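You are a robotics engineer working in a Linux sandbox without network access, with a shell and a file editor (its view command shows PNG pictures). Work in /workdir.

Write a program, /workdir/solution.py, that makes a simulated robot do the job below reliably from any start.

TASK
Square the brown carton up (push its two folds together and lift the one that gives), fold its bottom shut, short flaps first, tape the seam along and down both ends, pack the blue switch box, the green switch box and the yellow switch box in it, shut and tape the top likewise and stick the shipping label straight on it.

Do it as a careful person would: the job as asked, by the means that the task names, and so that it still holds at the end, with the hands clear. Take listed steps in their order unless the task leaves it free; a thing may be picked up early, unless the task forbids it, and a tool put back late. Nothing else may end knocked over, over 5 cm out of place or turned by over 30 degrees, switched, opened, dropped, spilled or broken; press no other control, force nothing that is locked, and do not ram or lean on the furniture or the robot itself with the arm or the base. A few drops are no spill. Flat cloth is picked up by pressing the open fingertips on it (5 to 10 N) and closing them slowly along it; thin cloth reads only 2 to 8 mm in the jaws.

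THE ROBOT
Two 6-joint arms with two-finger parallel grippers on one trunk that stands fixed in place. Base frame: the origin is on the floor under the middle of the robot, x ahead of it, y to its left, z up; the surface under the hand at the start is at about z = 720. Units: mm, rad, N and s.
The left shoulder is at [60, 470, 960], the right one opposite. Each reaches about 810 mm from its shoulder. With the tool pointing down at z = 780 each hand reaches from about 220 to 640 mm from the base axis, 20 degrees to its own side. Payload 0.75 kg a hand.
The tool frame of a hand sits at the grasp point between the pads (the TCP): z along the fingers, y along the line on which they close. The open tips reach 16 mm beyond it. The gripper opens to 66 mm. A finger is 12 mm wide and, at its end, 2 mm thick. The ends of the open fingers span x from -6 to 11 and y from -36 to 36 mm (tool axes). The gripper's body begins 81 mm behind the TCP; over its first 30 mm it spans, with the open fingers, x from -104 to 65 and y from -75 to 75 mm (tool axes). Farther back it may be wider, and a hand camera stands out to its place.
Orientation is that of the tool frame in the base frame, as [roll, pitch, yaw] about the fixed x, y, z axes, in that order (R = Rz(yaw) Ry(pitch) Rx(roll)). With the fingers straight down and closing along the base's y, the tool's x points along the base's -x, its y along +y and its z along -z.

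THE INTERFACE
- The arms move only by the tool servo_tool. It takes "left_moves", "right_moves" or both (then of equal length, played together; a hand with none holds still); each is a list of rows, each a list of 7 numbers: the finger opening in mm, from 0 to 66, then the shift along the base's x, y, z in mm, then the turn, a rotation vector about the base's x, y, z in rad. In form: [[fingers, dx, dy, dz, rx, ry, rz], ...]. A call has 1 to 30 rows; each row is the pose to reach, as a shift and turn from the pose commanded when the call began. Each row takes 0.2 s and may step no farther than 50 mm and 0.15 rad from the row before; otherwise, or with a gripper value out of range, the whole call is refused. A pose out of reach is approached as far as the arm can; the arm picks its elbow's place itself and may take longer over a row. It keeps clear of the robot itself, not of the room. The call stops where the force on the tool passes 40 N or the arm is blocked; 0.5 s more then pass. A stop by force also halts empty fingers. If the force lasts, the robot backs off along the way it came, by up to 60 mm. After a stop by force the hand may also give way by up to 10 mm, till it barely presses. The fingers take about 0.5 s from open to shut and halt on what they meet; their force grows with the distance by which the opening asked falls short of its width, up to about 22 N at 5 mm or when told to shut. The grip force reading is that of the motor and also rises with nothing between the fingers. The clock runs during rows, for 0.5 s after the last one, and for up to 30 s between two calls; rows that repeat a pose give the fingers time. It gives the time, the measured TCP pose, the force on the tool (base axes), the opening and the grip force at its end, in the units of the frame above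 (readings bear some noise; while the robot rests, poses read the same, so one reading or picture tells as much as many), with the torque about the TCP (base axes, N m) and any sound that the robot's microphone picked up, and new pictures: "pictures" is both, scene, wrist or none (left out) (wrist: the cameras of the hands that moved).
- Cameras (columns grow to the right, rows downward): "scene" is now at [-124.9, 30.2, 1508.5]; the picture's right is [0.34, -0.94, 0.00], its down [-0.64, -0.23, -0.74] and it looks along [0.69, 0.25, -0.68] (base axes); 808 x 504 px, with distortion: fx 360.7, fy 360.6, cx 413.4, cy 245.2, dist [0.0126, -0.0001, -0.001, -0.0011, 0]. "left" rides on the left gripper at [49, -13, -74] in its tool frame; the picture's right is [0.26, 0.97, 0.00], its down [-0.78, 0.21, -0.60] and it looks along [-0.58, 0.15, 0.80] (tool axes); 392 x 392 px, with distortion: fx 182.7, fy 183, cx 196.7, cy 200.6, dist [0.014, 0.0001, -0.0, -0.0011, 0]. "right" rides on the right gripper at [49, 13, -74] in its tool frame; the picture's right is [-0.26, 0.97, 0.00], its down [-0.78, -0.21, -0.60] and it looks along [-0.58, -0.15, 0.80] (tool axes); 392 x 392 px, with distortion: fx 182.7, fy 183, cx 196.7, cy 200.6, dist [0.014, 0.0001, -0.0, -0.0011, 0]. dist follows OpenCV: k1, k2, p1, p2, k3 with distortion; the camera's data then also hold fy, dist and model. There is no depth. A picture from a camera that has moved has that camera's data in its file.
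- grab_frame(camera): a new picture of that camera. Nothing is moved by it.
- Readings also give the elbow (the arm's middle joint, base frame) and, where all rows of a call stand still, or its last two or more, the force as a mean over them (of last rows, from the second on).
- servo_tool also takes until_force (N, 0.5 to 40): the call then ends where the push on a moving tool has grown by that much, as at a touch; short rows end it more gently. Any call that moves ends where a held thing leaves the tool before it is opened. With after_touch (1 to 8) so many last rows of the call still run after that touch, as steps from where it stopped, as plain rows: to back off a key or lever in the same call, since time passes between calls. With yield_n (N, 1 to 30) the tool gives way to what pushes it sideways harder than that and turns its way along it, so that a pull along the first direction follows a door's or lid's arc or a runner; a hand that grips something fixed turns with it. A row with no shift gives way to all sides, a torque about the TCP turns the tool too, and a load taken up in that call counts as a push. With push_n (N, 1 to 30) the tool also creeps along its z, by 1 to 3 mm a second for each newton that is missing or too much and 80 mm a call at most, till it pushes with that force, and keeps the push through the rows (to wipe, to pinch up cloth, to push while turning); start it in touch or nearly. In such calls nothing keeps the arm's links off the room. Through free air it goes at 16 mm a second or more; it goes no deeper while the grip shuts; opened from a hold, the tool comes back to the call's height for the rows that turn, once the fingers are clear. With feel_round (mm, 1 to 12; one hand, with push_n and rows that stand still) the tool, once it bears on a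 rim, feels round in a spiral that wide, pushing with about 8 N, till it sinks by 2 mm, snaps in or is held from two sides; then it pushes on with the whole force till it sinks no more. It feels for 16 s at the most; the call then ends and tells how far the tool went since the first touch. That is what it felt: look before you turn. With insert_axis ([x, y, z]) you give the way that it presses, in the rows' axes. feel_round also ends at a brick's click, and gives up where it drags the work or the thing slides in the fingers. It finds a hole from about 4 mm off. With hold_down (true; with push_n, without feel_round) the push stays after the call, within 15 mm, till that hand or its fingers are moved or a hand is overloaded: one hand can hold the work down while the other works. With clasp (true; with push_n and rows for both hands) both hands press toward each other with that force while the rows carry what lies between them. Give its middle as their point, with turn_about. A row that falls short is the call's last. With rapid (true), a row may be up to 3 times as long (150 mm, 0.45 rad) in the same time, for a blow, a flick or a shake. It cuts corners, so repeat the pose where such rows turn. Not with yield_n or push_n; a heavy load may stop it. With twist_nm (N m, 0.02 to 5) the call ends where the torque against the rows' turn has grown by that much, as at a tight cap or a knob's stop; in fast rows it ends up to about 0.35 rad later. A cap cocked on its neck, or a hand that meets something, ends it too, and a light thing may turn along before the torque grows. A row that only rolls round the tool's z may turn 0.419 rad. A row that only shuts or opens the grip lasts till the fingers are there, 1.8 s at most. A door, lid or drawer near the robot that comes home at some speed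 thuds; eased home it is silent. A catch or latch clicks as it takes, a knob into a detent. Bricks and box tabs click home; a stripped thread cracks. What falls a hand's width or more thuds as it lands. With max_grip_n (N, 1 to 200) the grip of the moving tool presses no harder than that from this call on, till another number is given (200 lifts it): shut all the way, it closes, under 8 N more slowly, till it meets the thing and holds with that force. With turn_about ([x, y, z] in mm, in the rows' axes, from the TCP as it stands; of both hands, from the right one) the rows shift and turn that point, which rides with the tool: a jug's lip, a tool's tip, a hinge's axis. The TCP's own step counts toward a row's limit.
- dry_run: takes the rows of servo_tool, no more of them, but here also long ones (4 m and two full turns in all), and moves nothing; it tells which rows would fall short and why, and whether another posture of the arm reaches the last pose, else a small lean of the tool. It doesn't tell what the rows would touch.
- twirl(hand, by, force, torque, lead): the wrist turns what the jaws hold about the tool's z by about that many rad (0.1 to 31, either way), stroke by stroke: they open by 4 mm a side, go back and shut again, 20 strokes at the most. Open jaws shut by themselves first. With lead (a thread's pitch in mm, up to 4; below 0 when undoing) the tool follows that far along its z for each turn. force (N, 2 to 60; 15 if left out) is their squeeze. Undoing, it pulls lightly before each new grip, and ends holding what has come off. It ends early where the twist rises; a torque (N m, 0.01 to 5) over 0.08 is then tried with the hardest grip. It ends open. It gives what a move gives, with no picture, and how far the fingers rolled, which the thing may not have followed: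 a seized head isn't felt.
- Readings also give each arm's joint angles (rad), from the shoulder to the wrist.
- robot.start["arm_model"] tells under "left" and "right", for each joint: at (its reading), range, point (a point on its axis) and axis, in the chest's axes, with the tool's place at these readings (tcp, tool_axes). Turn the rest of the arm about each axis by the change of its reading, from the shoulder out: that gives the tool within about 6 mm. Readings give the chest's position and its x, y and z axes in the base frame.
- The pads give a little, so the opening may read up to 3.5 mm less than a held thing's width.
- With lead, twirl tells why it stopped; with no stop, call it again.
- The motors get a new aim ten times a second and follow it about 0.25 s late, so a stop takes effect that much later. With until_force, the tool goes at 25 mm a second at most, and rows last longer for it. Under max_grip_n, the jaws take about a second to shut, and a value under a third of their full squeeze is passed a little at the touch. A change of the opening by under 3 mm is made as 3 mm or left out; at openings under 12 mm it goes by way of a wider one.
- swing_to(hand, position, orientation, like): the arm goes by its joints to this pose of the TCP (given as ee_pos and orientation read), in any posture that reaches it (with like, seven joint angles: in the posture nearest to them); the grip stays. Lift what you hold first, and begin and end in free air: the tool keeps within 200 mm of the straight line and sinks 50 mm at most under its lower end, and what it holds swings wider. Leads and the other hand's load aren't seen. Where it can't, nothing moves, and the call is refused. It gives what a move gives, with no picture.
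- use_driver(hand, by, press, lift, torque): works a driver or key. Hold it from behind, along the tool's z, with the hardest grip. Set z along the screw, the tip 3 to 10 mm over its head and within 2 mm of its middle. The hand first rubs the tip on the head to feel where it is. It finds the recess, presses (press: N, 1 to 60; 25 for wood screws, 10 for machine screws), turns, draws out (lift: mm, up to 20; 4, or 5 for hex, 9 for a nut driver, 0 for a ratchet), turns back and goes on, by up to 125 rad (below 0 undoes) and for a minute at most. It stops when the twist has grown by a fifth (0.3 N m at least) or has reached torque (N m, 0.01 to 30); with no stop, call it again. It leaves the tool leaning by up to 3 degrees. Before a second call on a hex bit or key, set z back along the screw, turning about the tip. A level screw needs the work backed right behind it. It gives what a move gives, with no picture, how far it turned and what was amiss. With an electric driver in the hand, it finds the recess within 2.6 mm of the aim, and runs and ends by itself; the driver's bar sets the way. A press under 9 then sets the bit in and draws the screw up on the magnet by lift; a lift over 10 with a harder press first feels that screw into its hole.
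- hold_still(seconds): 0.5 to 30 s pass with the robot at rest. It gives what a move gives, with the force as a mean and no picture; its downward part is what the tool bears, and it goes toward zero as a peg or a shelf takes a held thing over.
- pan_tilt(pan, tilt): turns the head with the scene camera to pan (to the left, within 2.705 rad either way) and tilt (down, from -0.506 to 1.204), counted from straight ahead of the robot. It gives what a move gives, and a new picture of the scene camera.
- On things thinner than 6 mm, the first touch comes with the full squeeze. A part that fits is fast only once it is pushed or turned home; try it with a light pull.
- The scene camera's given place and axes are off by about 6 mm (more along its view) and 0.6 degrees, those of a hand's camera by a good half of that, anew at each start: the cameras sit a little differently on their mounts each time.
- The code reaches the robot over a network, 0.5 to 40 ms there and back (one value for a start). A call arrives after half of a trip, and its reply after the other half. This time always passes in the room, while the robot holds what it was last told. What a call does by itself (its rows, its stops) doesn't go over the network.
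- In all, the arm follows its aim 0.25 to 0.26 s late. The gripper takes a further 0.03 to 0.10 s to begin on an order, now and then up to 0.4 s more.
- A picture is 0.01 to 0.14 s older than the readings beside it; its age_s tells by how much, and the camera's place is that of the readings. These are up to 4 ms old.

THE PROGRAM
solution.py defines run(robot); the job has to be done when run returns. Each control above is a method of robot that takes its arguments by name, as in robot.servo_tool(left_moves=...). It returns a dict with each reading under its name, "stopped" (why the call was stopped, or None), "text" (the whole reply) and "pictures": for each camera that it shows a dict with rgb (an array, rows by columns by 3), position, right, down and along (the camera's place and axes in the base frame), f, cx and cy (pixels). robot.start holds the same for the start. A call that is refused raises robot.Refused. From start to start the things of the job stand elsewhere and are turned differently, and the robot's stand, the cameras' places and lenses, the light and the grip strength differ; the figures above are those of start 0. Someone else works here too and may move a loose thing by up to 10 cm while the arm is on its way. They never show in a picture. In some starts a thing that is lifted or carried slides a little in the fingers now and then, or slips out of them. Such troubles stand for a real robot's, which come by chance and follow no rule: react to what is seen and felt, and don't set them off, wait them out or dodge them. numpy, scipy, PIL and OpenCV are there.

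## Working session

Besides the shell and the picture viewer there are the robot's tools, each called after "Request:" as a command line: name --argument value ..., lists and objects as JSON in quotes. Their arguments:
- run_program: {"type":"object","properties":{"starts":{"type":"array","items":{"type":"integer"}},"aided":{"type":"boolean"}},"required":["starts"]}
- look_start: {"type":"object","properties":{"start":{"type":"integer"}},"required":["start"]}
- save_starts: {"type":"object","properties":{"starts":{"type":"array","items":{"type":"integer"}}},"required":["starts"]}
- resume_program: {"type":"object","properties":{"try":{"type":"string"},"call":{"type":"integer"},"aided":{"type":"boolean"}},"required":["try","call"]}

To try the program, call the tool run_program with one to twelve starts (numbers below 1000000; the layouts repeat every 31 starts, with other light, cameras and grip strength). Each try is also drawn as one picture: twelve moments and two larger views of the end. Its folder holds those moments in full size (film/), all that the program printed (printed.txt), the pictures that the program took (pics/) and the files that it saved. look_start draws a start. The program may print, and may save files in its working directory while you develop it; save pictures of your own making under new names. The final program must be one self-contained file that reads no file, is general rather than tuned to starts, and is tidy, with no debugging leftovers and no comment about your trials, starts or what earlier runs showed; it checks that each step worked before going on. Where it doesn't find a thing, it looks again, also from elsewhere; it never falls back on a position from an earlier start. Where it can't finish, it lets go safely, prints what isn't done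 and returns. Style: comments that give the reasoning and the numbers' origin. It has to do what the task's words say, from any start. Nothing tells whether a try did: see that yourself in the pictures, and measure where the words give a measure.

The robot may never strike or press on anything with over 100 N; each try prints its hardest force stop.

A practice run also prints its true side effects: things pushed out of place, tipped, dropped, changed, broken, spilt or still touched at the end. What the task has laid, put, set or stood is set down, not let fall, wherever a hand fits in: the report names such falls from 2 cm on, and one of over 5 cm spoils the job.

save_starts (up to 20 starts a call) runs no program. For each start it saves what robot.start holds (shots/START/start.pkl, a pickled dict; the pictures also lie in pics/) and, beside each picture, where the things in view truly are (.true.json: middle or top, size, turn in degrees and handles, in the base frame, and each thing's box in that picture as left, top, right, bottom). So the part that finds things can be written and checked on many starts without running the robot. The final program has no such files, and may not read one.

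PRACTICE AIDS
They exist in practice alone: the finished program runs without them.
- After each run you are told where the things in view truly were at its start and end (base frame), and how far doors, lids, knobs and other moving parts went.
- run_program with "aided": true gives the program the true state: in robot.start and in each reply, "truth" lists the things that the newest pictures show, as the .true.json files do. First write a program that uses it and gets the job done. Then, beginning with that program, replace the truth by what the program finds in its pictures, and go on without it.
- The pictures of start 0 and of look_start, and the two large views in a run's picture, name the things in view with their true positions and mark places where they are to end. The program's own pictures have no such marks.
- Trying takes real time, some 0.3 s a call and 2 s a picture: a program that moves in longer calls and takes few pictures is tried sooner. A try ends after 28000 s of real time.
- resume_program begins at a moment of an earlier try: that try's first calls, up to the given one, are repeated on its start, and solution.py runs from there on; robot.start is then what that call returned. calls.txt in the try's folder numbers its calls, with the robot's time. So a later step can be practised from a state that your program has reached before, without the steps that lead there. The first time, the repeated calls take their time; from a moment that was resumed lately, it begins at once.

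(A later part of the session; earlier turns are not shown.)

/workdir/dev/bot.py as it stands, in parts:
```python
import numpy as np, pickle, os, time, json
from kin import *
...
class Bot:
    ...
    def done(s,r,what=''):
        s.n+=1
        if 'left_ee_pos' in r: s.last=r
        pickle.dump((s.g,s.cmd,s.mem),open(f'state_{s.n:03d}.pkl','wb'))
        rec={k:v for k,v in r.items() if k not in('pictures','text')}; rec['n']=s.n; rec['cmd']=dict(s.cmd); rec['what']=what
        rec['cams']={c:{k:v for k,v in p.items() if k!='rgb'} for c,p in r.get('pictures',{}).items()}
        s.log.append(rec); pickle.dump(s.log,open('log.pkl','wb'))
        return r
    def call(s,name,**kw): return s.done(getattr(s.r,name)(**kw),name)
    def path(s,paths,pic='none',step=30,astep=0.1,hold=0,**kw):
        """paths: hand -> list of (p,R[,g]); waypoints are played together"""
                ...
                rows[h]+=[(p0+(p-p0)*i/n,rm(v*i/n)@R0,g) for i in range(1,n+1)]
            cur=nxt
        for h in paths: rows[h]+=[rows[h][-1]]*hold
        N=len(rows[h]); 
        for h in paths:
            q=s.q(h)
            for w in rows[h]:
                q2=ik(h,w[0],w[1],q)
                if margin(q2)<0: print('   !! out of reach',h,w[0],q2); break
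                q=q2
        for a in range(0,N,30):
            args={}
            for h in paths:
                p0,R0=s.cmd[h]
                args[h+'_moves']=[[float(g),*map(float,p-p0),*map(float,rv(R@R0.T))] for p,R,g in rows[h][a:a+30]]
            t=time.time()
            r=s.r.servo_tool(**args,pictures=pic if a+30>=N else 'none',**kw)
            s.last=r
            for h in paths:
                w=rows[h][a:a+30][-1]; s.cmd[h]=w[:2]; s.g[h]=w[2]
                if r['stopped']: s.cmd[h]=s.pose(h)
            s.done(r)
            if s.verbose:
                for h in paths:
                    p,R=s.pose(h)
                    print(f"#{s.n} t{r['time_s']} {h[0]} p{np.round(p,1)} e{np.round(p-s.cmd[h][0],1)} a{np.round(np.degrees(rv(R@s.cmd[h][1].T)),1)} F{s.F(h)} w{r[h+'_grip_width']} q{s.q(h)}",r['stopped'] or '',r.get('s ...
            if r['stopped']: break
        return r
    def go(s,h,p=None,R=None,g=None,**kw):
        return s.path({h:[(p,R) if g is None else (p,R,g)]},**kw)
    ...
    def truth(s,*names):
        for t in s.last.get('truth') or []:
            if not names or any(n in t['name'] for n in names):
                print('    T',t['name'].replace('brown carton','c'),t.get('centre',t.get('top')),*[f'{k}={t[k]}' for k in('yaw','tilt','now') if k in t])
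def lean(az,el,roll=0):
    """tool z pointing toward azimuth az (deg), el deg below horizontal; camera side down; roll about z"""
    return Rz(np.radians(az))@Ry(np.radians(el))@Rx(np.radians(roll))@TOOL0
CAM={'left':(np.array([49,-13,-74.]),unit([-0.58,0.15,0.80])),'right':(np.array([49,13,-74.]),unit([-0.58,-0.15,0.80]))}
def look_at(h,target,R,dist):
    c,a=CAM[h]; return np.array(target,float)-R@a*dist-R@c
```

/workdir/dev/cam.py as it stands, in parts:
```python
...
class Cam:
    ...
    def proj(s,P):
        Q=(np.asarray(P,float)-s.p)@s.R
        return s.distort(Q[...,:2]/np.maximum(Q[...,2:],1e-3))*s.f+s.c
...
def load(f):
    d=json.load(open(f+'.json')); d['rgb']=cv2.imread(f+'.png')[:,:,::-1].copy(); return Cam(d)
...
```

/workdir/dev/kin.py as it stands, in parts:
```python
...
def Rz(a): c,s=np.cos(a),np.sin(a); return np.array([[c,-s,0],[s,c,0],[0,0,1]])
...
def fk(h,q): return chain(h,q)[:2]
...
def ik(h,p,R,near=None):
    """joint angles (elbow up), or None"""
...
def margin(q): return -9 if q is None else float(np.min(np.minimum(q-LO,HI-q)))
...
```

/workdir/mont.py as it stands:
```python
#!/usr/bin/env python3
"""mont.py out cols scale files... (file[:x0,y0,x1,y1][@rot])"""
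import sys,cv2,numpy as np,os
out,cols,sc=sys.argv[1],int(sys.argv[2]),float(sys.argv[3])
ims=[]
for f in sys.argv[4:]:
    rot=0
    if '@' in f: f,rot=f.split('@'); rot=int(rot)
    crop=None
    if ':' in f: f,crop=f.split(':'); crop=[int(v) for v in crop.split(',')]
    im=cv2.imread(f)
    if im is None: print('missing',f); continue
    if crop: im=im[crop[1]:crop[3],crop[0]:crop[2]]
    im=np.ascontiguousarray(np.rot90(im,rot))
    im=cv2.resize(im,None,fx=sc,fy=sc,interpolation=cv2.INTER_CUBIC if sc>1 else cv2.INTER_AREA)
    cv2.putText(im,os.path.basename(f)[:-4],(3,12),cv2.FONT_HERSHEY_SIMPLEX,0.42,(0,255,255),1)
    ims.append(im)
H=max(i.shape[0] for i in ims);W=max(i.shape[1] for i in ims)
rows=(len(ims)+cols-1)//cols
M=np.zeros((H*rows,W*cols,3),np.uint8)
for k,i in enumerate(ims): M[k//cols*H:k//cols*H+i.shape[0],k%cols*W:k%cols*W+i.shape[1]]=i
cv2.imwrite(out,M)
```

View /workdir/v/a.png

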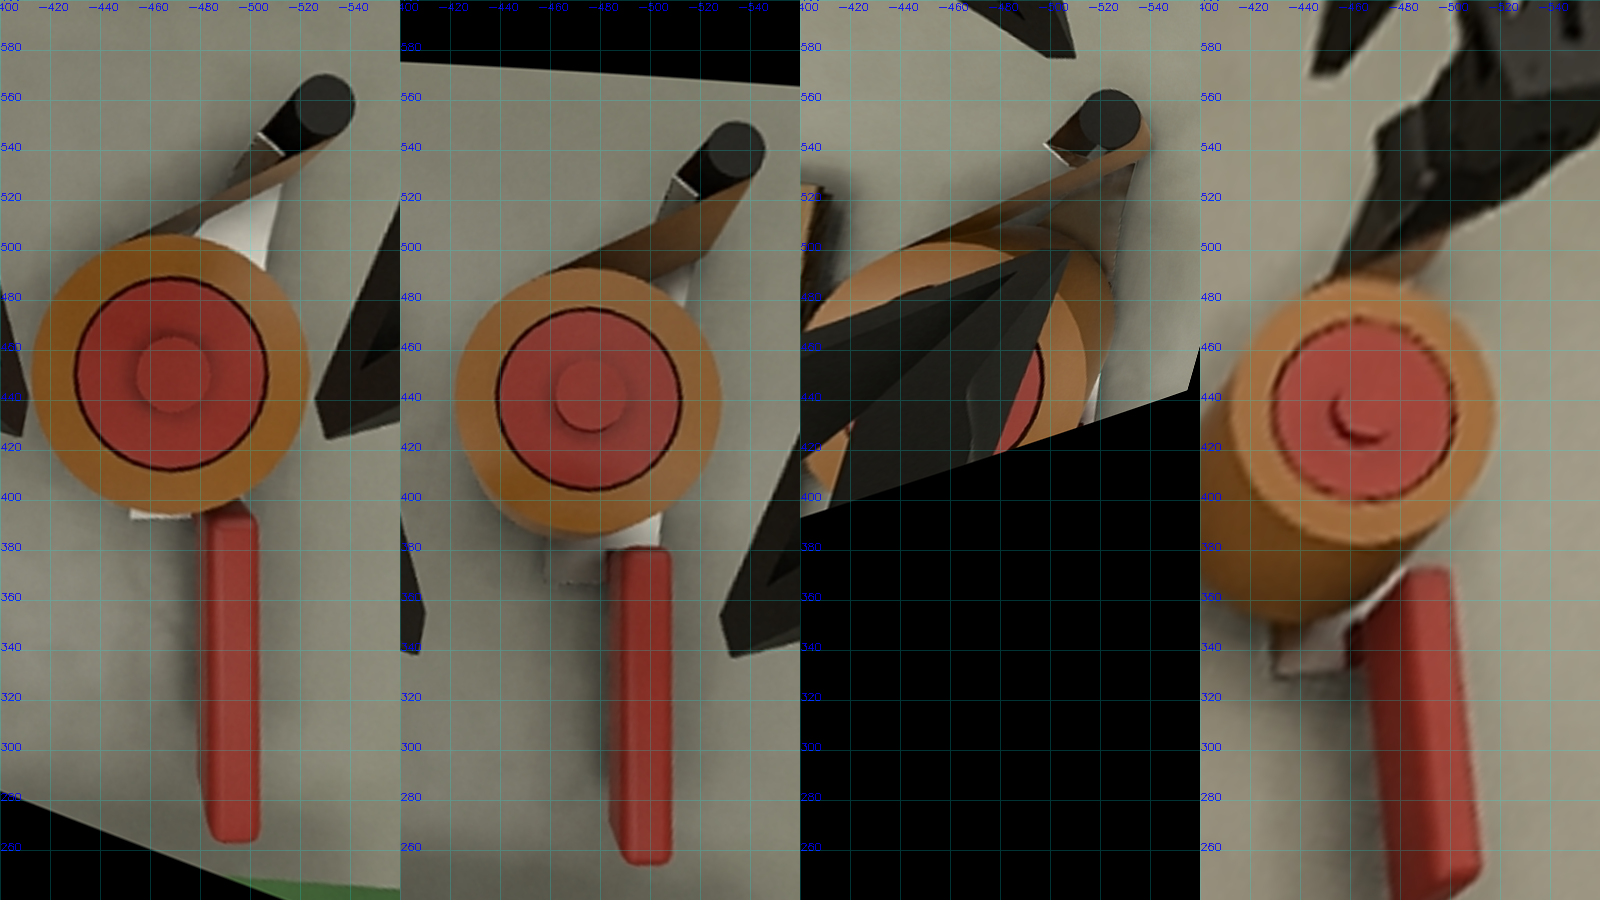

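View /workdir/v/b.png

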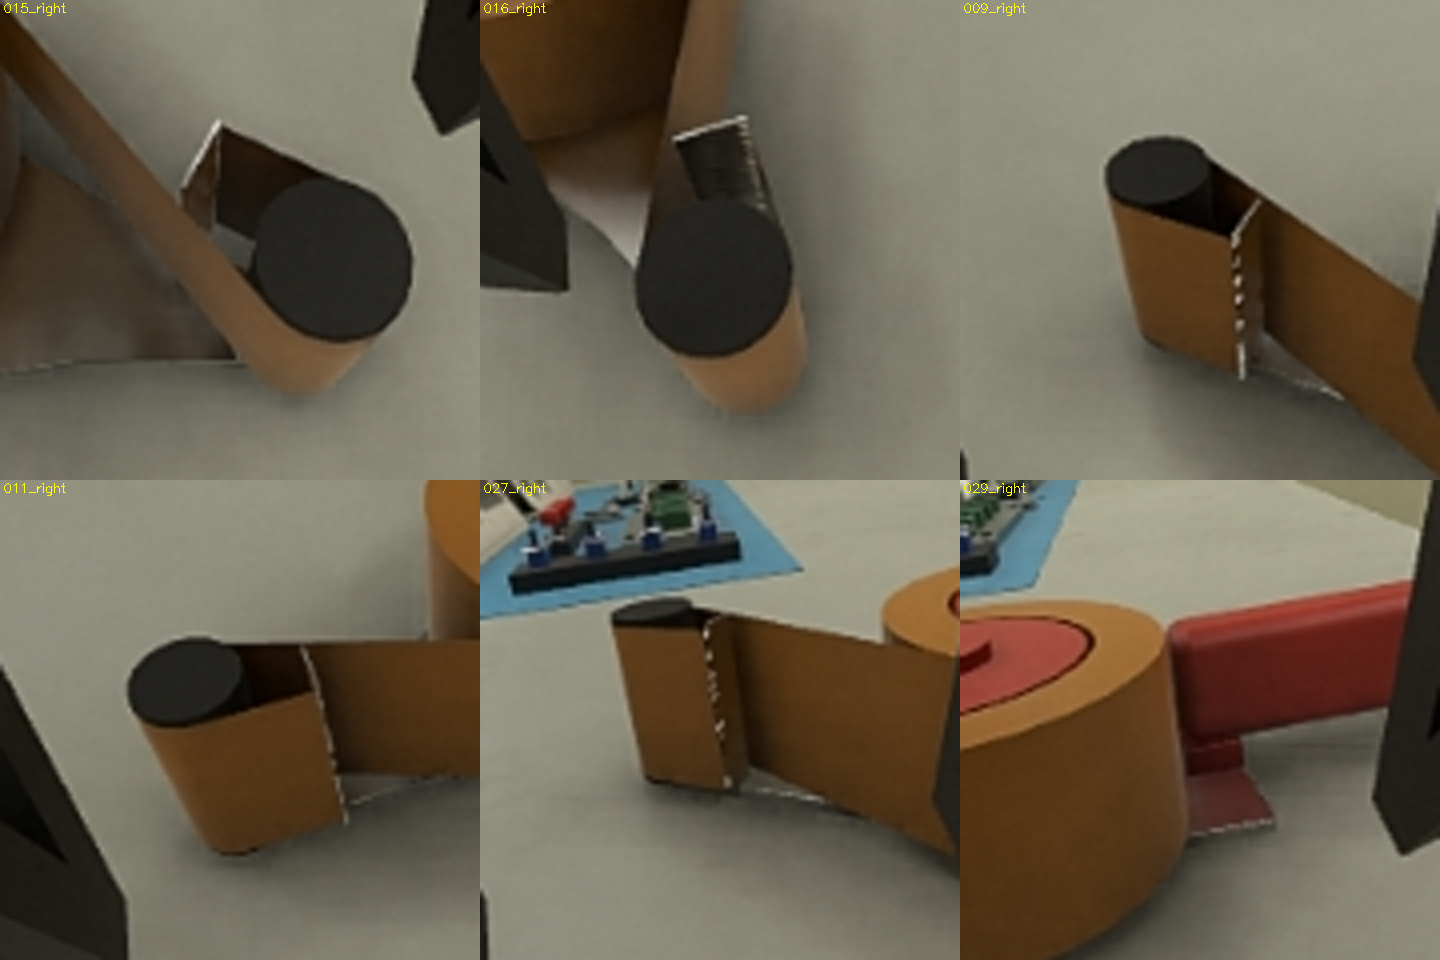

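```bash
cd /workdir; python3 - <<'E'
s=open('dev/bot.py').read()
s=s.replace("import numpy as np, pickle, os, time, json","import numpy as np, pickle, os, time, json, cv2\ndef say(*a):\n    with open('log.txt','a') as f: print(*a,file=f)")
s=s.replace("        s.log.append(rec);","        for c,p in r.get('pictures',{}).items(): cv2.imwrite(f'c{s.n:03d}_{c}.png',p['rgb'][:,:,::-1])\n        s.log.append(rec);")
s=s.replace("print(f\"#","say(f\"#").replace("print('    T'","say('    T'").replace("print('   !!","say('   !!")
open('dev/bot.py','w').write(s)
E
cat > /workdir/solution.py <<'E'
import sys; sys.path.insert(0,'/workdir/dev')
from bot import *
def run(robot):
    b=Bot(robot)
    b.call('pan_tilt',pan=-0.15,tilt=0.95)
    T={t['name']:t for t in b.last['truth']}
    c=np.array(T['brown carton inside']['top'],float); a=np.radians(T['brown carton inside']['yaw'])
    c=c+45*np.array([-np.sin(a),np.cos(a),0])+80*np.array([np.cos(a),np.sin(a),0]); c[2]=730
    rng=np.random.default_rng(1)
    park={'left':([300,400,1050],lean(0,90)),'right':([300,-520,1050],lean(0,90))}
    for h,o in (('right','left'),('left','right')):
        b.go(o,*park[o])
        poses=[]
        while len(poses)<22:
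            az0=(45 if h=='right' else -60)
            R=lean(az0+rng.uniform(-50,50),rng.uniform(40,125),rng.uniform(-100,100))
            t=c+[rng.uniform(-60,60),rng.uniform(-60,60)+(60 if h=='left' else 0),0]
            p=look_at(h,t,R,rng.uniform(280,420)); q=ik(h,p,R)
            if margin(q)<0.1 or p[2]<900 or abs(q[3])>1.3 or abs(q[5])>2 or q[4]<0.3 or (R@CAM[h][1])[2]>-0.65 or p[0]<200 or p[0]>560: continue
            poses.append((p,R,q))
        q=b.q(h)
        while poses:
            k=int(np.argmin([np.abs(w[2]-q).max() for w in poses])); p,R,q2=poses.pop(k)
            n=int(np.abs(q2-q).max()/0.3)+1
            b.path({h:[fk(h,q+(q2-q)*i/n) for i in range(1,n+1)]},pic='wrist',step=45,astep=0.14,hold=2); q=q2
    b.go('left',*park['left'],pic='scene')
E
```

```text
(no output)
```

Request:
run_program --starts '[15,1,26]' --aided true

```text
start 15: the program ran to its end; ended at 90 s after 48 calls; force stops 0; side effects: none; picture: runs/006_start15/film.png
truly, at the start (base frame, mm): blue switch box middle [373.0, 65.0, 743.0], turned 2.0 degrees; brown carton inside top [333.0, -100.0, 803.0], turned -90.0 degrees; green switch box middle [379.0, 151.0, 743.0], turned -1.0 degrees; yellow switch box middle [373.0, 237.0, 743.0], turned 1.0 degrees; shipping label middle [533.0, 150.0, 795.0], turned -90.0 degrees; brown carton left wall middle [378.0, -70.0, 728.0], turned to 2.0 degrees (shut 90.0, open 0.0); brown carton back wall middle [378.0, -260.0, 731.0], turned to 178.0 degrees (shut 90.0, open 0.0); brown carton front top flap middle [469.0, -100.0, 722.0], turned to 0.0 degrees (shut 90.0, open 0.0); brown carton left top flap middle [465.0, -70.0, 728.0], turned to 0.0 degrees (shut 90.0, open 0.0); brown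 carton left bottom flap middle [291.0, -70.0, 728.0], turned to 0.0 degrees (shut 90.0, open 0.0); brown carton front bottom flap middle [287.0, -100.0, 722.0], turned to 0.0 degrees (shut 90.0, open 0.0); brown carton back top flap middle [469.0, -260.0, 731.0], turned to 0.0 degrees (shut 90.0, open 0.0); brown carton back bottom flap middle [287.0, -260.0, 731.0], turned to 0.0 degrees (shut 90.0, open 0.0); label feeder middle [559.0, 150.0, 757.0], turned -90.0 degrees; red tape gun middle [412.0, -488.0, 749.0], turned 6.0 degrees; leaflet middle [817.0, -180.0, 853.0], turned -90.0 degrees
truly, at the end (base frame, mm): blue switch box middle [373.0, 65.0, 743.0], turned 2.0 degrees; brown carton inside top [333.0, -100.0, 803.0], turned -90.0 degrees; green switch box middle [379.0, 151.0, 743.0], turned -1.0 degrees; yellow switch box middle [373.0, 237.0, 743.0], turned 1.0 degrees; shipping label middle [533.0, 150.0, 795.0], turned -90.0 degrees; red tape gun middle [412.0, -488.0, 749.0], turned 6.0 degrees; brown carton right bottom flap middle [291.0, -290.0, 725.0], turned to -0.0 degrees (shut 90.0, open 0.0); brown carton right wall middle [378.0, -290.0, 725.0], turned to 2.0 degrees (shut 90.0, open 0.0); brown carton back bottom flap middle [287.0, -260.0, 731.0], turned to 0.0 degrees (shut 90.0, open 0.0); brown carton back wall middle [378.0, -260.0, 731.0], turned to 178.0 degrees (shut 90.0, open 0.0)
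truly, parts that move: brown carton left wall turns from 90 (shut) to 0 (open) degrees: 2 at the start, 2 to 2 on the way, 2 at the end; brown carton back wall turns from 90 (shut) to 0 (open) degrees: 178 at the start, 178 to 178 on the way, 178 at the end; brown carton front top flap turns from 90 (shut) to 0 (open) degrees: 0 at the start, 0 to 0 on the way, 0 at the end; brown carton left top flap turns from 90 (shut) to 0 (open) degrees: 0 at the start, 0 to 0 on the way, 0 at the end; brown carton left bottom flap turns from 90 (shut) to 0 (open) degrees: 0 at the start, 0 to 0 on the way, 0 at the end; brown carton front bottom flap turns from 90 (shut) to 0 (open) degrees: 0 at the start, 0 to 0 on the way, 0 at the end; brown carton back top flap turns from 90 (shut) to 0 (open) degrees: 0 at the start, 0 to 0 on the way, 0 at the end; brown carton back bottom flap turns from 90 (shut) to 0 (open) degrees: 0 at the start, 0 to 0 on the way, 0 at the end

start 1: the program ran to its end; ended at 87 s after 48 calls; force stops 0; side effects: none; picture: runs/006_start1/film.png
truly, at the start (base frame, mm): blue switch box middle [446.0, 123.0, 743.0], turned 10.0 degrees; brown carton inside top [331.0, -77.0, 803.0], turned -87.0 degrees; green switch box middle [434.0, 207.0, 743.0], turned 2.0 degrees; yellow switch box middle [428.0, 296.0, 743.0], turned 9.0 degrees; shipping label middle [609.0, 221.0, 795.0], turned -105.0 degrees; brown carton left wall middle [373.0, -44.0, 728.0], turned to 2.0 degrees (shut 90.0, open 0.0); brown carton left bottom flap middle [286.0, -49.0, 728.0], turned to 0.0 degrees (shut 90.0, open 0.0); brown carton front bottom flap middle [284.0, -80.0, 722.0], turned to 0.0 degrees (shut 90.0, open 0.0);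 brown carton left top flap middle [461.0, -39.0, 728.0], turned to 0.0 degrees (shut 90.0, open 0.0); brown carton front top flap middle [466.0, -69.0, 722.0], turned to 0.0 degrees (shut 90.0, open 0.0); brown carton back wall middle [385.0, -234.0, 731.0], turned to 178.0 degrees (shut 90.0, open 0.0); brown carton back bottom flap middle [293.0, -239.0, 731.0], turned to 0.0 degrees (shut 90.0, open 0.0); brown carton back top flap middle [476.0, -229.0, 731.0], turned to 0.0 degrees (shut 90.0, open 0.0); label feeder middle [634.0, 214.0, 757.0], turned -105.0 degrees
truly, at the end (base frame, mm): blue switch box middle [446.0, 123.0, 743.0], turned 10.0 degrees; brown carton inside top [331.0, -77.0, 803.0], turned -87.0 degrees; green switch box middle [434.0, 207.0, 743.0], turned 2.0 degrees; yellow switch box middle [428.0, 296.0, 743.0], turned 9.0 degrees; shipping label middle [609.0, 221.0, 795.0], turned -105.0 degrees; red tape gun middle [449.0, -437.0, 749.0], turned -5.0 degrees; brown carton right bottom flap middle [299.0, -269.0, 725.0], turned to -0.0 degrees (shut 90.0, open 0.0); brown carton right wall middle [386.0, -264.0, 725.0], turned to 2.0 degrees (shut 90.0, open 0.0); brown carton back bottom flap middle [293.0, -239.0, 731.0], turned to 0.0 degrees (shut 90.0, open 0.0); brown carton back wall middle [385.0, -234.0, 731.0], turned to 178.0 degrees (shut 90.0, open 0.0)
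truly, parts that move: brown carton left wall turns from 90 (shut) to 0 (open) degrees: 2 at the start, 2 to 2 on the way, 2 at the end; brown carton left bottom flap turns from 90 (shut) to 0 (open) degrees: 0 at the start, 0 to 0 on the way, 0 at the end; brown carton front bottom flap turns from 90 (shut) to 0 (open) degrees: 0 at the start, 0 to 0 on the way, 0 at the end; brown carton left top flap turns from 90 (shut) to 0 (open) degrees: 0 at the start, 0 to 0 on the way, 0 at the end; brown carton front top flap turns from 90 (shut) to 0 (open) degrees: 0 at the start, 0 to 0 on the way, 0 at the end; brown carton back wall turns from 90 (shut) to 0 (open) degrees: 178 at the start, 178 to 178 on the way, 178 at the end; brown carton back bottom flap turns from 90 (shut) to 0 (open) degrees: 0 at the start, 0 to 0 on the way, 0 at the end; brown carton back top flap turns from 90 (shut) to 0 (open) degrees: 0 at the start, 0 to 0 on the way, 0 at the end

start 26: the program ran to its end; ended at 94 s after 48 calls; force stops 0; side effects: none; picture: runs/006_start26/film.png
truly, at the start (base frame, mm): blue switch box middle [385.0, 123.0, 743.0], turned 2.0 degrees; brown carton inside top [397.0, -37.0, 803.0], turned -92.0 degrees; green switch box middle [330.0, 205.0, 743.0], turned 0.0 degrees; yellow switch box middle [469.0, 224.0, 743.0], turned -20.0 degrees; shipping label middle [636.0, 151.0, 795.0], turned -61.0 degrees; brown carton left bottom flap middle [355.0, -5.0, 728.0], turned to 0.0 degrees (shut 90.0, open 0.0); brown carton front bottom flap middle [350.0, -35.0, 722.0], turned to 0.0 degrees (shut 90.0, open 0.0); brown carton back bottom flap middle [346.0, -195.0, 731.0], turned to 0.0 degrees (shut 90.0, open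 0.0); brown carton left wall middle [442.0, -8.0, 728.0], turned to 2.0 degrees (shut 90.0, open 0.0); brown carton back wall middle [437.0, -198.0, 731.0], turned to 178.0 degrees (shut 90.0, open 0.0); label feeder middle [658.0, 163.0, 757.0], turned -61.0 degrees; brown carton left top flap middle [530.0, -10.0, 728.0], turned to 0.0 degrees (shut 90.0, open 0.0); brown carton front top flap middle [533.0, -40.0, 722.0], turned to 0.0 degrees (shut 90.0, open 0.0); brown carton back top flap middle [529.0, -200.0, 731.0], turned to 0.0 degrees (shut 90.0, open 0.0)
truly, at the end (base frame, mm): brown carton middle [441.0, -38.0, 722.0], turned -92.0 degrees; blue switch box middle [385.0, 123.0, 743.0], turned 2.0 degrees; brown carton inside top [397.0, -37.0, 803.0], turned -92.0 degrees; green switch box middle [330.0, 205.0, 743.0], turned 0.0 degrees; yellow switch box middle [469.0, 224.0, 743.0], turned -20.0 degrees; shipping label middle [636.0, 151.0, 795.0], turned -61.0 degrees; red tape gun middle [446.0, -431.0, 749.0], turned -8.0 degrees; brown carton right bottom flap middle [349.0, -225.0, 725.0], turned to -0.0 degrees (shut 90.0, open 0.0)
truly, parts that move: brown carton left bottom flap turns from 90 (shut) to 0 (open) degrees: 0 at the start, 0 to 0 on the way, 0 at the end; brown carton front bottom flap turns from 90 (shut) to 0 (open) degrees: 0 at the start, 0 to 0 on the way, 0 at the end; brown carton back bottom flap turns from 90 (shut) to 0 (open) degrees: 0 at the start, 0 to 0 on the way, 0 at the end; brown carton left wall turns from 90 (shut) to 0 (open) degrees: 2 at the start, 2 to 2 on the way, 2 at the end; brown carton back wall turns from 90 (shut) to 0 (open) degrees: 178 at the start, 178 to 178 on the way, 178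 at the end; brown carton left top flap turns from 90 (shut) to 0 (open) degrees: 0 at the start, 0 to 0 on the way, 0 at the end; brown carton front top flap turns from 90 (shut) to 0 (open) degrees: 0 at the start, 0 to 0 on the way, 0 at the end; brown carton back top flap turns from 90 (shut) to 0 (open) degrees: 0 at the start, 0 to 0 on the way, 0 at the end
```

```bash
cd /workdir; for s in 15 1 26; do stat -c '%y %n' runs/006_start$s/state_001.pkl runs/006_start$s/state_048.pkl; done; df -h /workdir | tail -1; ./mont.py v/a.png 6 0.6 $(ls runs/006_start1/c0*_{left,right}.png | awk 'NR%2')
```

```text
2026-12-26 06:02:03.524430959 +0000 runs/006_start15/state_001.pkl
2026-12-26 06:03:50.399265387 +0000 runs/006_start15/state_048.pkl
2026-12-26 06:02:01.331180540 +0000 runs/006_start1/state_001.pkl
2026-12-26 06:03:44.755446225 +0000 runs/006_start1/state_048.pkl
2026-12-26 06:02:00.773847875 +0000 runs/006_start26/state_001.pkl
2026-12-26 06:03:52.005842880 +0000 runs/006_start26/state_048.pkl
/dev/vda        252G  1.6G   80G   2% /
```

View /workdir/v/a.png

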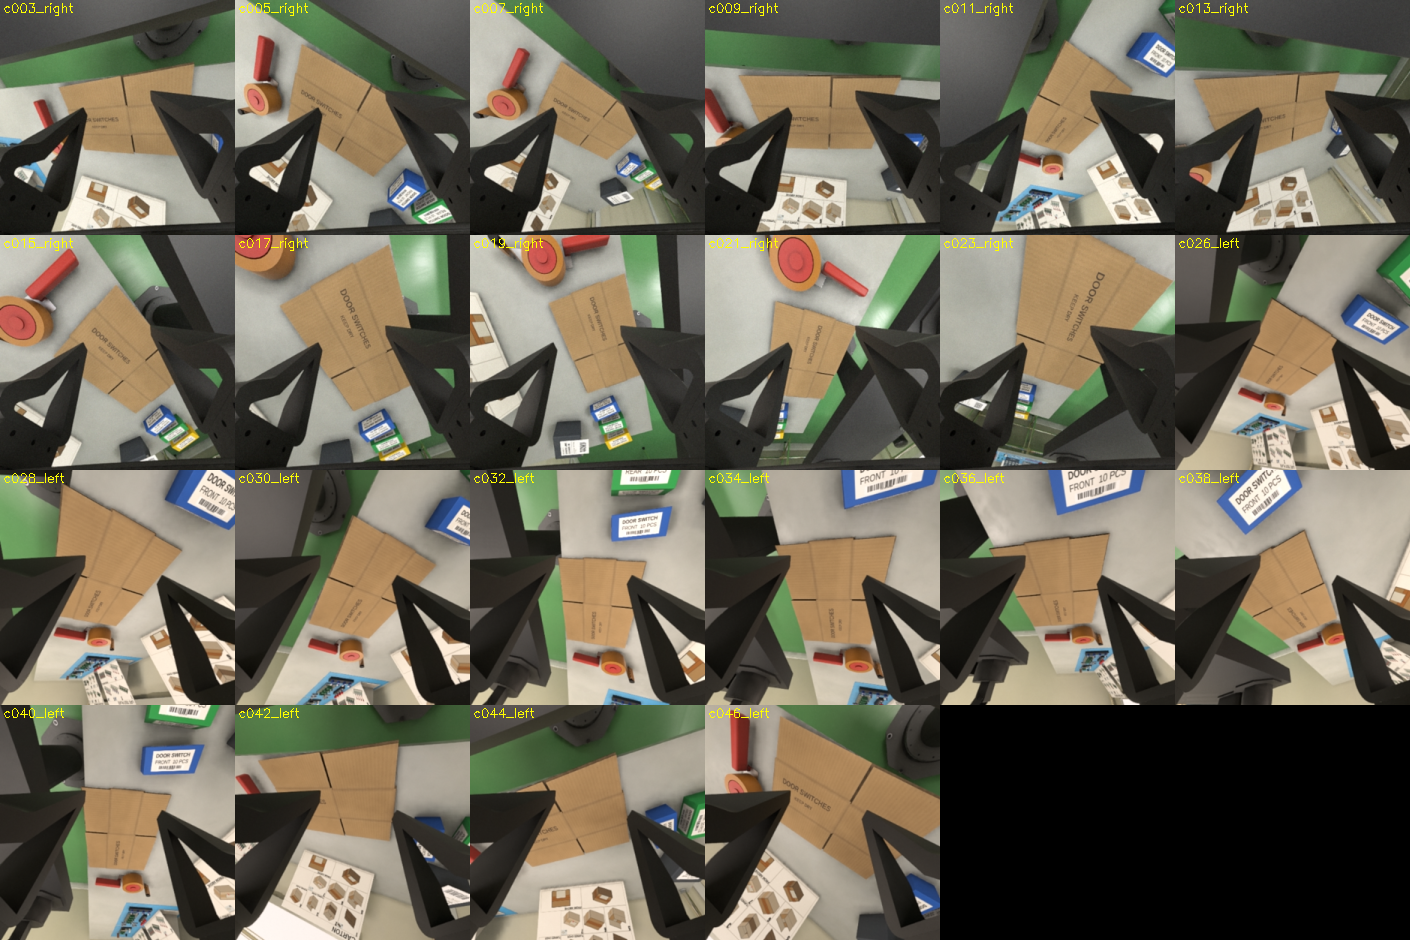

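```bash
cd /workdir; cat >> dev/cam.py <<'E'
import pickle,glob
def loadrun(name):
    d=glob.glob(f'/workdir/runs/{name}*')[0]; L=pickle.load(open(d+'/log.pkl','rb'))
    for r in L:
        r['pictures']={}
        for c,v in r['cams'].items():
            v=dict(v); v['rgb']=cv2.imread(f"{d}/c{r['n']:03d}_{c}.png")[:,:,::-1].copy(); r['pictures'][c]=v
    return {r['n']:r for r in L}
E
./mont.py v/a.png 2 2 runs/006_start1/c017_right.png runs/006_start1/c046_left.png  runs/006_start1/c009_right.png runs/006_start1/c034_left.png
```

```text
(no output)
```

View /workdir/v/a.png

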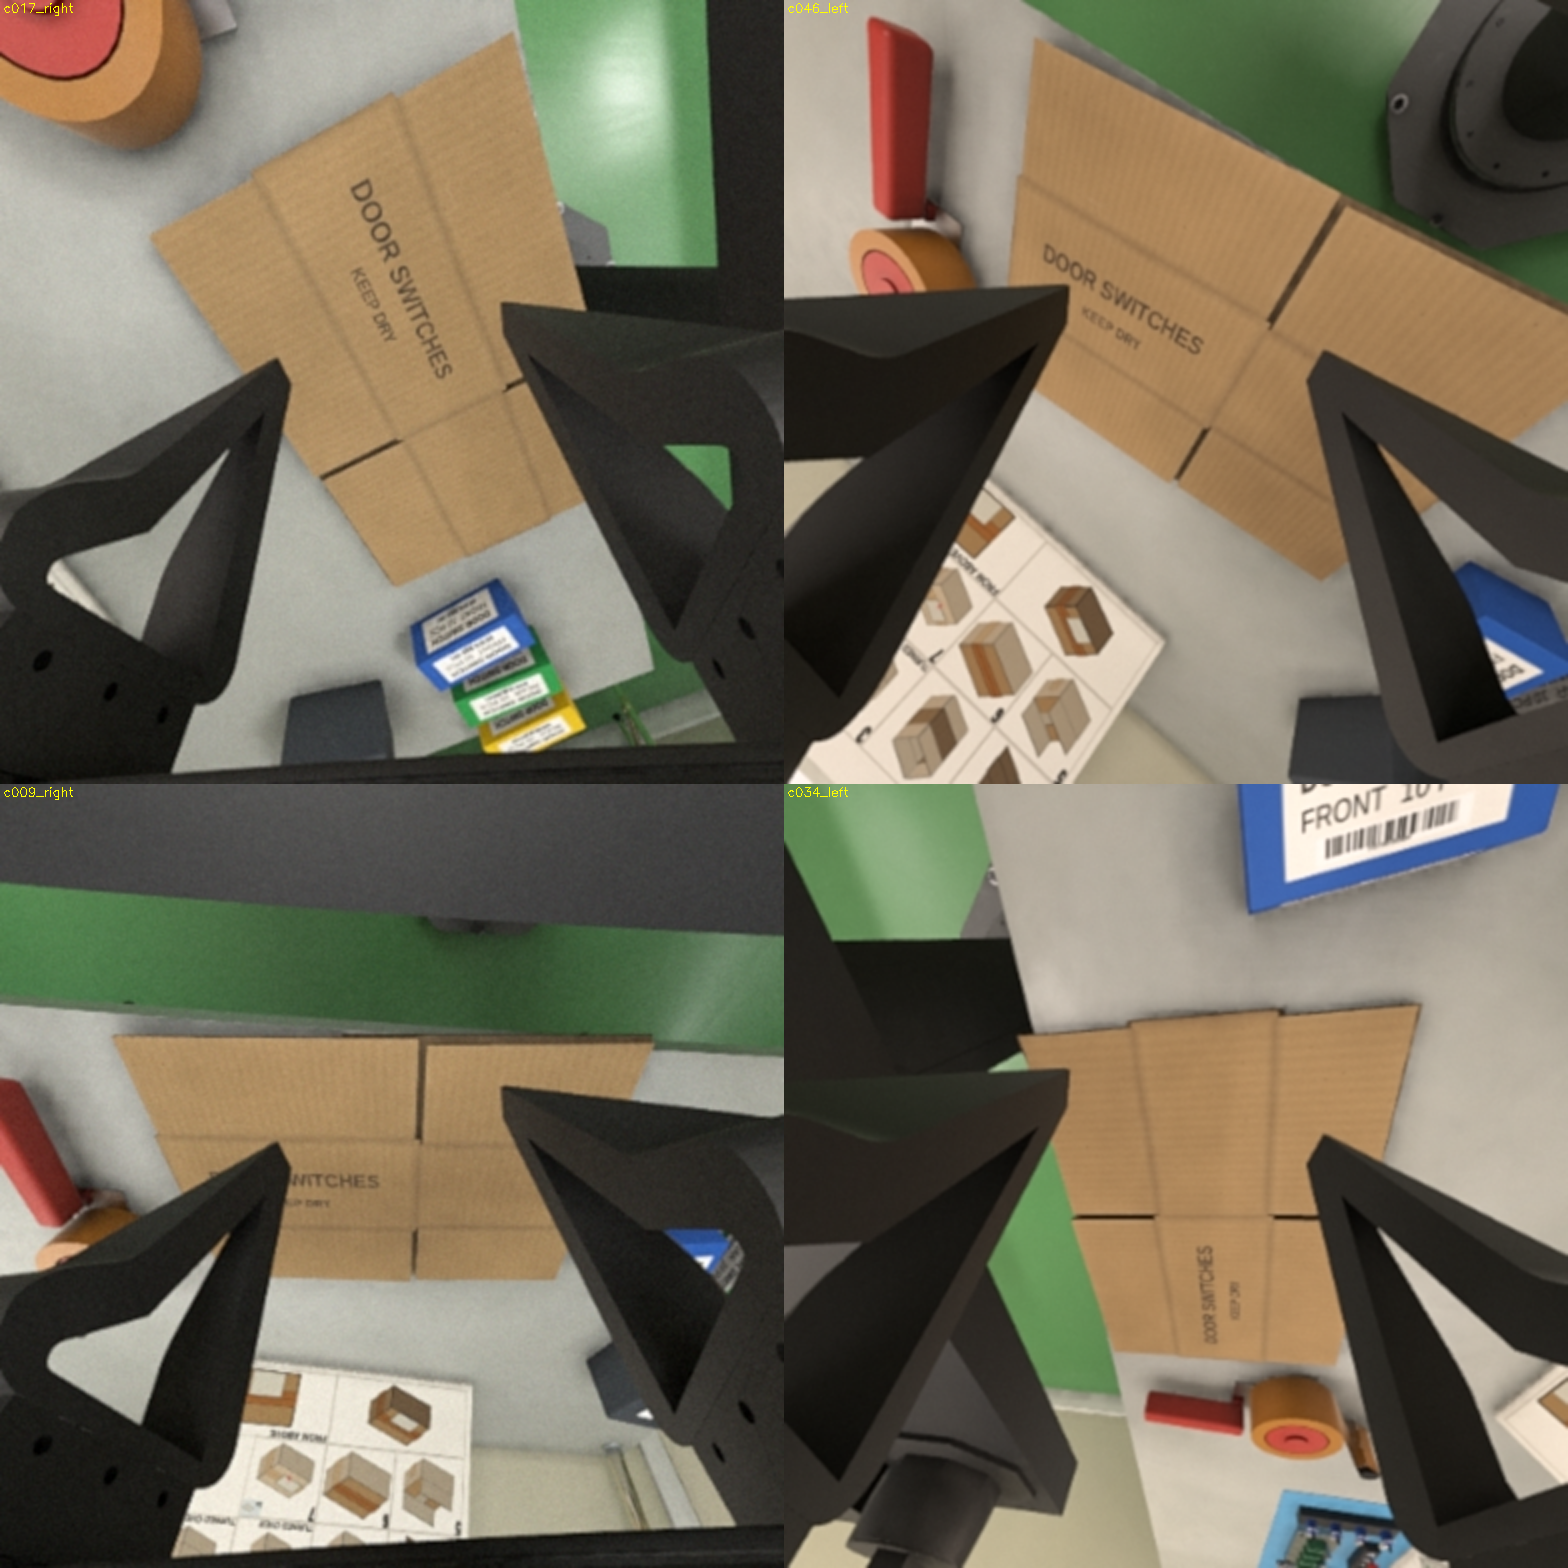

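```bash
cd /workdir/dev; cat > truth0.py <<'E'
import json,pickle,numpy as np
def start(s):
    T={}
    for c in ('scene','left','right'):
        for t in json.load(open(f'/workdir/shots/{s}/pics/000_{c}.true.json'))['things']: T[t['name']]=t
    return pickle.load(open(f'/workdir/shots/{s}/start.pkl','rb')),T
def carton0(T):
    t=T['brown carton inside']; a=np.radians(t['yaw'])
    L=[T[k] for k in ('brown carton left wall','brown carton back wall') if k in T]
    if len(L)==2:
        d=np.array(L[1]['centre'])-L[0]['centre']; a=(a+np.arctan2(d[1],d[0])*2)/3
    c=np.array(t['top'],float)+45*np.array([-np.sin(a),np.cos(a),0]); c[2]=721.75
    return c,a
E
python3 - <<'E'
from cam import *; from truth0 import *
np.set_printoptions(suppress=True,precision=2,linewidth=200)
def col(c,P):
    uv=np.round(c.proj(P)).astype(int); ok=(uv[:,0]>=0)&(uv[:,1]>=0)&(uv[:,0]<c.rgb.shape[1])&(uv[:,1]<c.rgb.shape[0])
    if ok.sum()<3: return np.full(3,np.nan)
    return np.median(c.rgb[uv[ok,1],uv[ok,0]],0)
ch=lambda v:np.array([np.log((v[0]+8)/(v[1]+8)),np.log((v[1]+8)/(v[2]+8))])
for s in range(0,31):
    d,T=start(s); c0,a=carton0(T); R=Rz(a); c=Cam(d['pictures']['scene'])
    k=col(c,c0+np.array([[x,y,10] for x in range(-80,250,20) for y in range(-100,100,20)])@R.T)
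    t=col(c,c0+np.array([[x,y,0] for x in range(-150,320,20) for y in (145,155,165)])@R.T)
    o=[]
    for n in('blue','green','yellow'):
        b=T[n+' switch box']; o.append(ch(col(c,np.array(b['centre'])+np.array([[x,y,23] for x in(-48,48) for y in(-15,-5,5,15)])@Rz(np.radians(b['yaw'])).T))-ch(t))
    print(s,k,t,ch(t),ch(k)-ch(t),*o)
E
```

```text
0 [178.5 143.5  97. ] [203.  190.5 169. ] [0.06 0.11] [0.15 0.25] [-0.29 -0.46] [-0.54  0.3 ] [0.1  0.69]
1 [164. 132.  92.] [171. 170. 159.] [0.01 0.06] [0.2  0.27] [-0.17 -0.4 ] [-0.68  0.48] [0.14 0.75]
2 [138. 108.  73.] [156. 152. 140.] [0.02 0.08] [0.21 0.28] [-0.4  -0.57] [-0.72  0.47] [0.16 0.94]
3 [127.5 105.   75. ] [144.  147.  138.5] [-0.02  0.06] [0.2  0.25] [-0.4  -0.61] [-0.74  0.48] [0.17 0.96]
4 [173.  139.5  95. ] [174.5 172.  160. ] [0.01 0.07] [0.19 0.29] [-0.06 -0.11] [-0.06  0.02] [0.14 0.56]
5 [182. 140.  91.] [202.  190.5 169. ] [0.06 0.11] [0.19 0.29] [-0.06 -0.12] [-0.25  0.16] [0.02 0.09]
6 [152.  119.   80.5] [170. 164. 150.] [0.03 0.08] [0.2  0.28] [-0.13 -0.23] [-0.79  0.48] [0.15 1.  ]
7 [177. 144.  99.] [187. 172. 158.] [0.08 0.08] [0.12 0.27] [-0.46 -0.55] [-0.88  0.51] [0.11 1.27]
8 [221. 178. 123.] [237.  230.5 212. ] [0.03 0.08] [0.18 0.27] [-0.29 -0.44] [-0.67  0.42] [0.09 0.93]
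9 [162. 128.  83.] [175.5 171.  151.5] [0.02 0.12] [0.2  0.29] [-0.35 -0.56] [-0.71  0.5 ] [0.17 1.12]
10 [130.   98.5  67. ] [145.5 138.  126. ] [0.05 0.09] [0.21 0.26] [-0.44 -0.61] [-0.81  0.52] [0.17 1.34]
11 [169. 137.  90.] [179.  160.5 128. ] [0.1  0.21] [0.1  0.18] [-0.49 -0.67] [-0.72  0.32] [0.06 0.74]
12 [156.5 122.   82. ] [144.  139.5 128. ] [0.03 0.08] [0.21 0.29] [-0.34 -0.53] [-0.61  0.45] [0.17 1.15]
13 [180. 146.  97.] [198.  185.5 165.5] [0.06 0.11] [0.14 0.27] [-0.43 -0.55] [-0.33  0.12] [0.02 0.4 ]
14 [208. 166. 111.] [222.  213.5 190.5] [0.04 0.11] [0.18 0.27] [-0.47 -0.58] [-0.82  0.49] [0.1  1.16]
15 [135. 102.  64.] [149.  143.  122.5] [0.04 0.15] [0.22 0.28] [-0.34 -0.51] [-0.58  0.43] [0.2  1.41]
16 [174. 145. 102.] [186. 190. 179.] [-0.02  0.06] [0.19 0.27] [-0.38 -0.5 ] [-0.59  0.36] [0.17 1.01]
17 [188.  153.  101.5] [194.5 190.  168. ] [0.02 0.12] [0.17 0.27] [-0.4  -0.57] [-0.79  0.54] [0.17 1.25]
18 [154.5 124.   90.5] [152. 147. 142.] [0.03 0.03] [0.18 0.26] [-0.43 -0.58] [-0.91  0.56] [0.16 1.26]
19 [169. 126.  82.] [184.  172.  151.5] [0.06 0.12] [0.21 0.28] [-0.37 -0.54] [-0.79  0.54] [0.19 1.37]
20 [147. 117.  81.] [147.  146.5 134.5] [0.   0.08] [0.21 0.26] [-0.48 -0.63] [-0.95  0.55] [0.19 1.41]
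21 [179. 146. 101.] [192.  187.5 173. ] [0.02 0.08] [0.17 0.27] [-0.37 -0.56] [-0.11  0.08] [0.09 0.77]
22 [145. 113.  74.] [148.5 126.  105. ] [0.16 0.17] [0.08 0.22] [-0.28 -0.35] [-0.91  0.43] [0.06 1.13]
23 [160. 129.  91.] [120.  119.5 123.5] [ 0.   -0.03] [0.2  0.36] [-0.09 -0.16] [-0.31  0.26] [0.1  0.46]
24 [167. 130.  86.] [172.5 163.5 148. ] [0.05 0.09] [0.19 0.29] [-0.33 -0.55] [-0.64  0.41] [0.17 0.9 ]
25 [184. 150.  98.] [162.  163.5 144. ] [-0.01  0.12] [0.2  0.28] [-0.21 -0.38] [-0.42  0.3 ] [0.15 0.68]
26 [144. 116.  81.] [93.5 93.5 88.5] [0.   0.05] [0.2  0.28] [-0.45 -0.59] [-0.89  0.56] [0.18 1.35]
27 [201.5 163.  107. ] [206.5 205.  181. ] [0.01 0.12] [0.2  0.28] [ 0.   -0.05] [-0.12  0.16] [0.14 0.91]
28 [157. 123.  83.] [173.5 167.5 154. ] [0.03 0.08] [0.2  0.28] [-0.32 -0.5 ] [-0.01  0.03] [0.1  0.15]
29 [154. 121.  82.] [128.5 127.5 117. ] [0.01 0.08] [0.22 0.28] [-0.35 -0.55] [-0.67  0.47] [0.16 1.  ]
30 [191. 154.  99.] [203. 169. 116.] [0.18 0.36] [0.03 0.06] [-0.56 -0.78] [-0.83  0.26] [-0.03  0.82]
```

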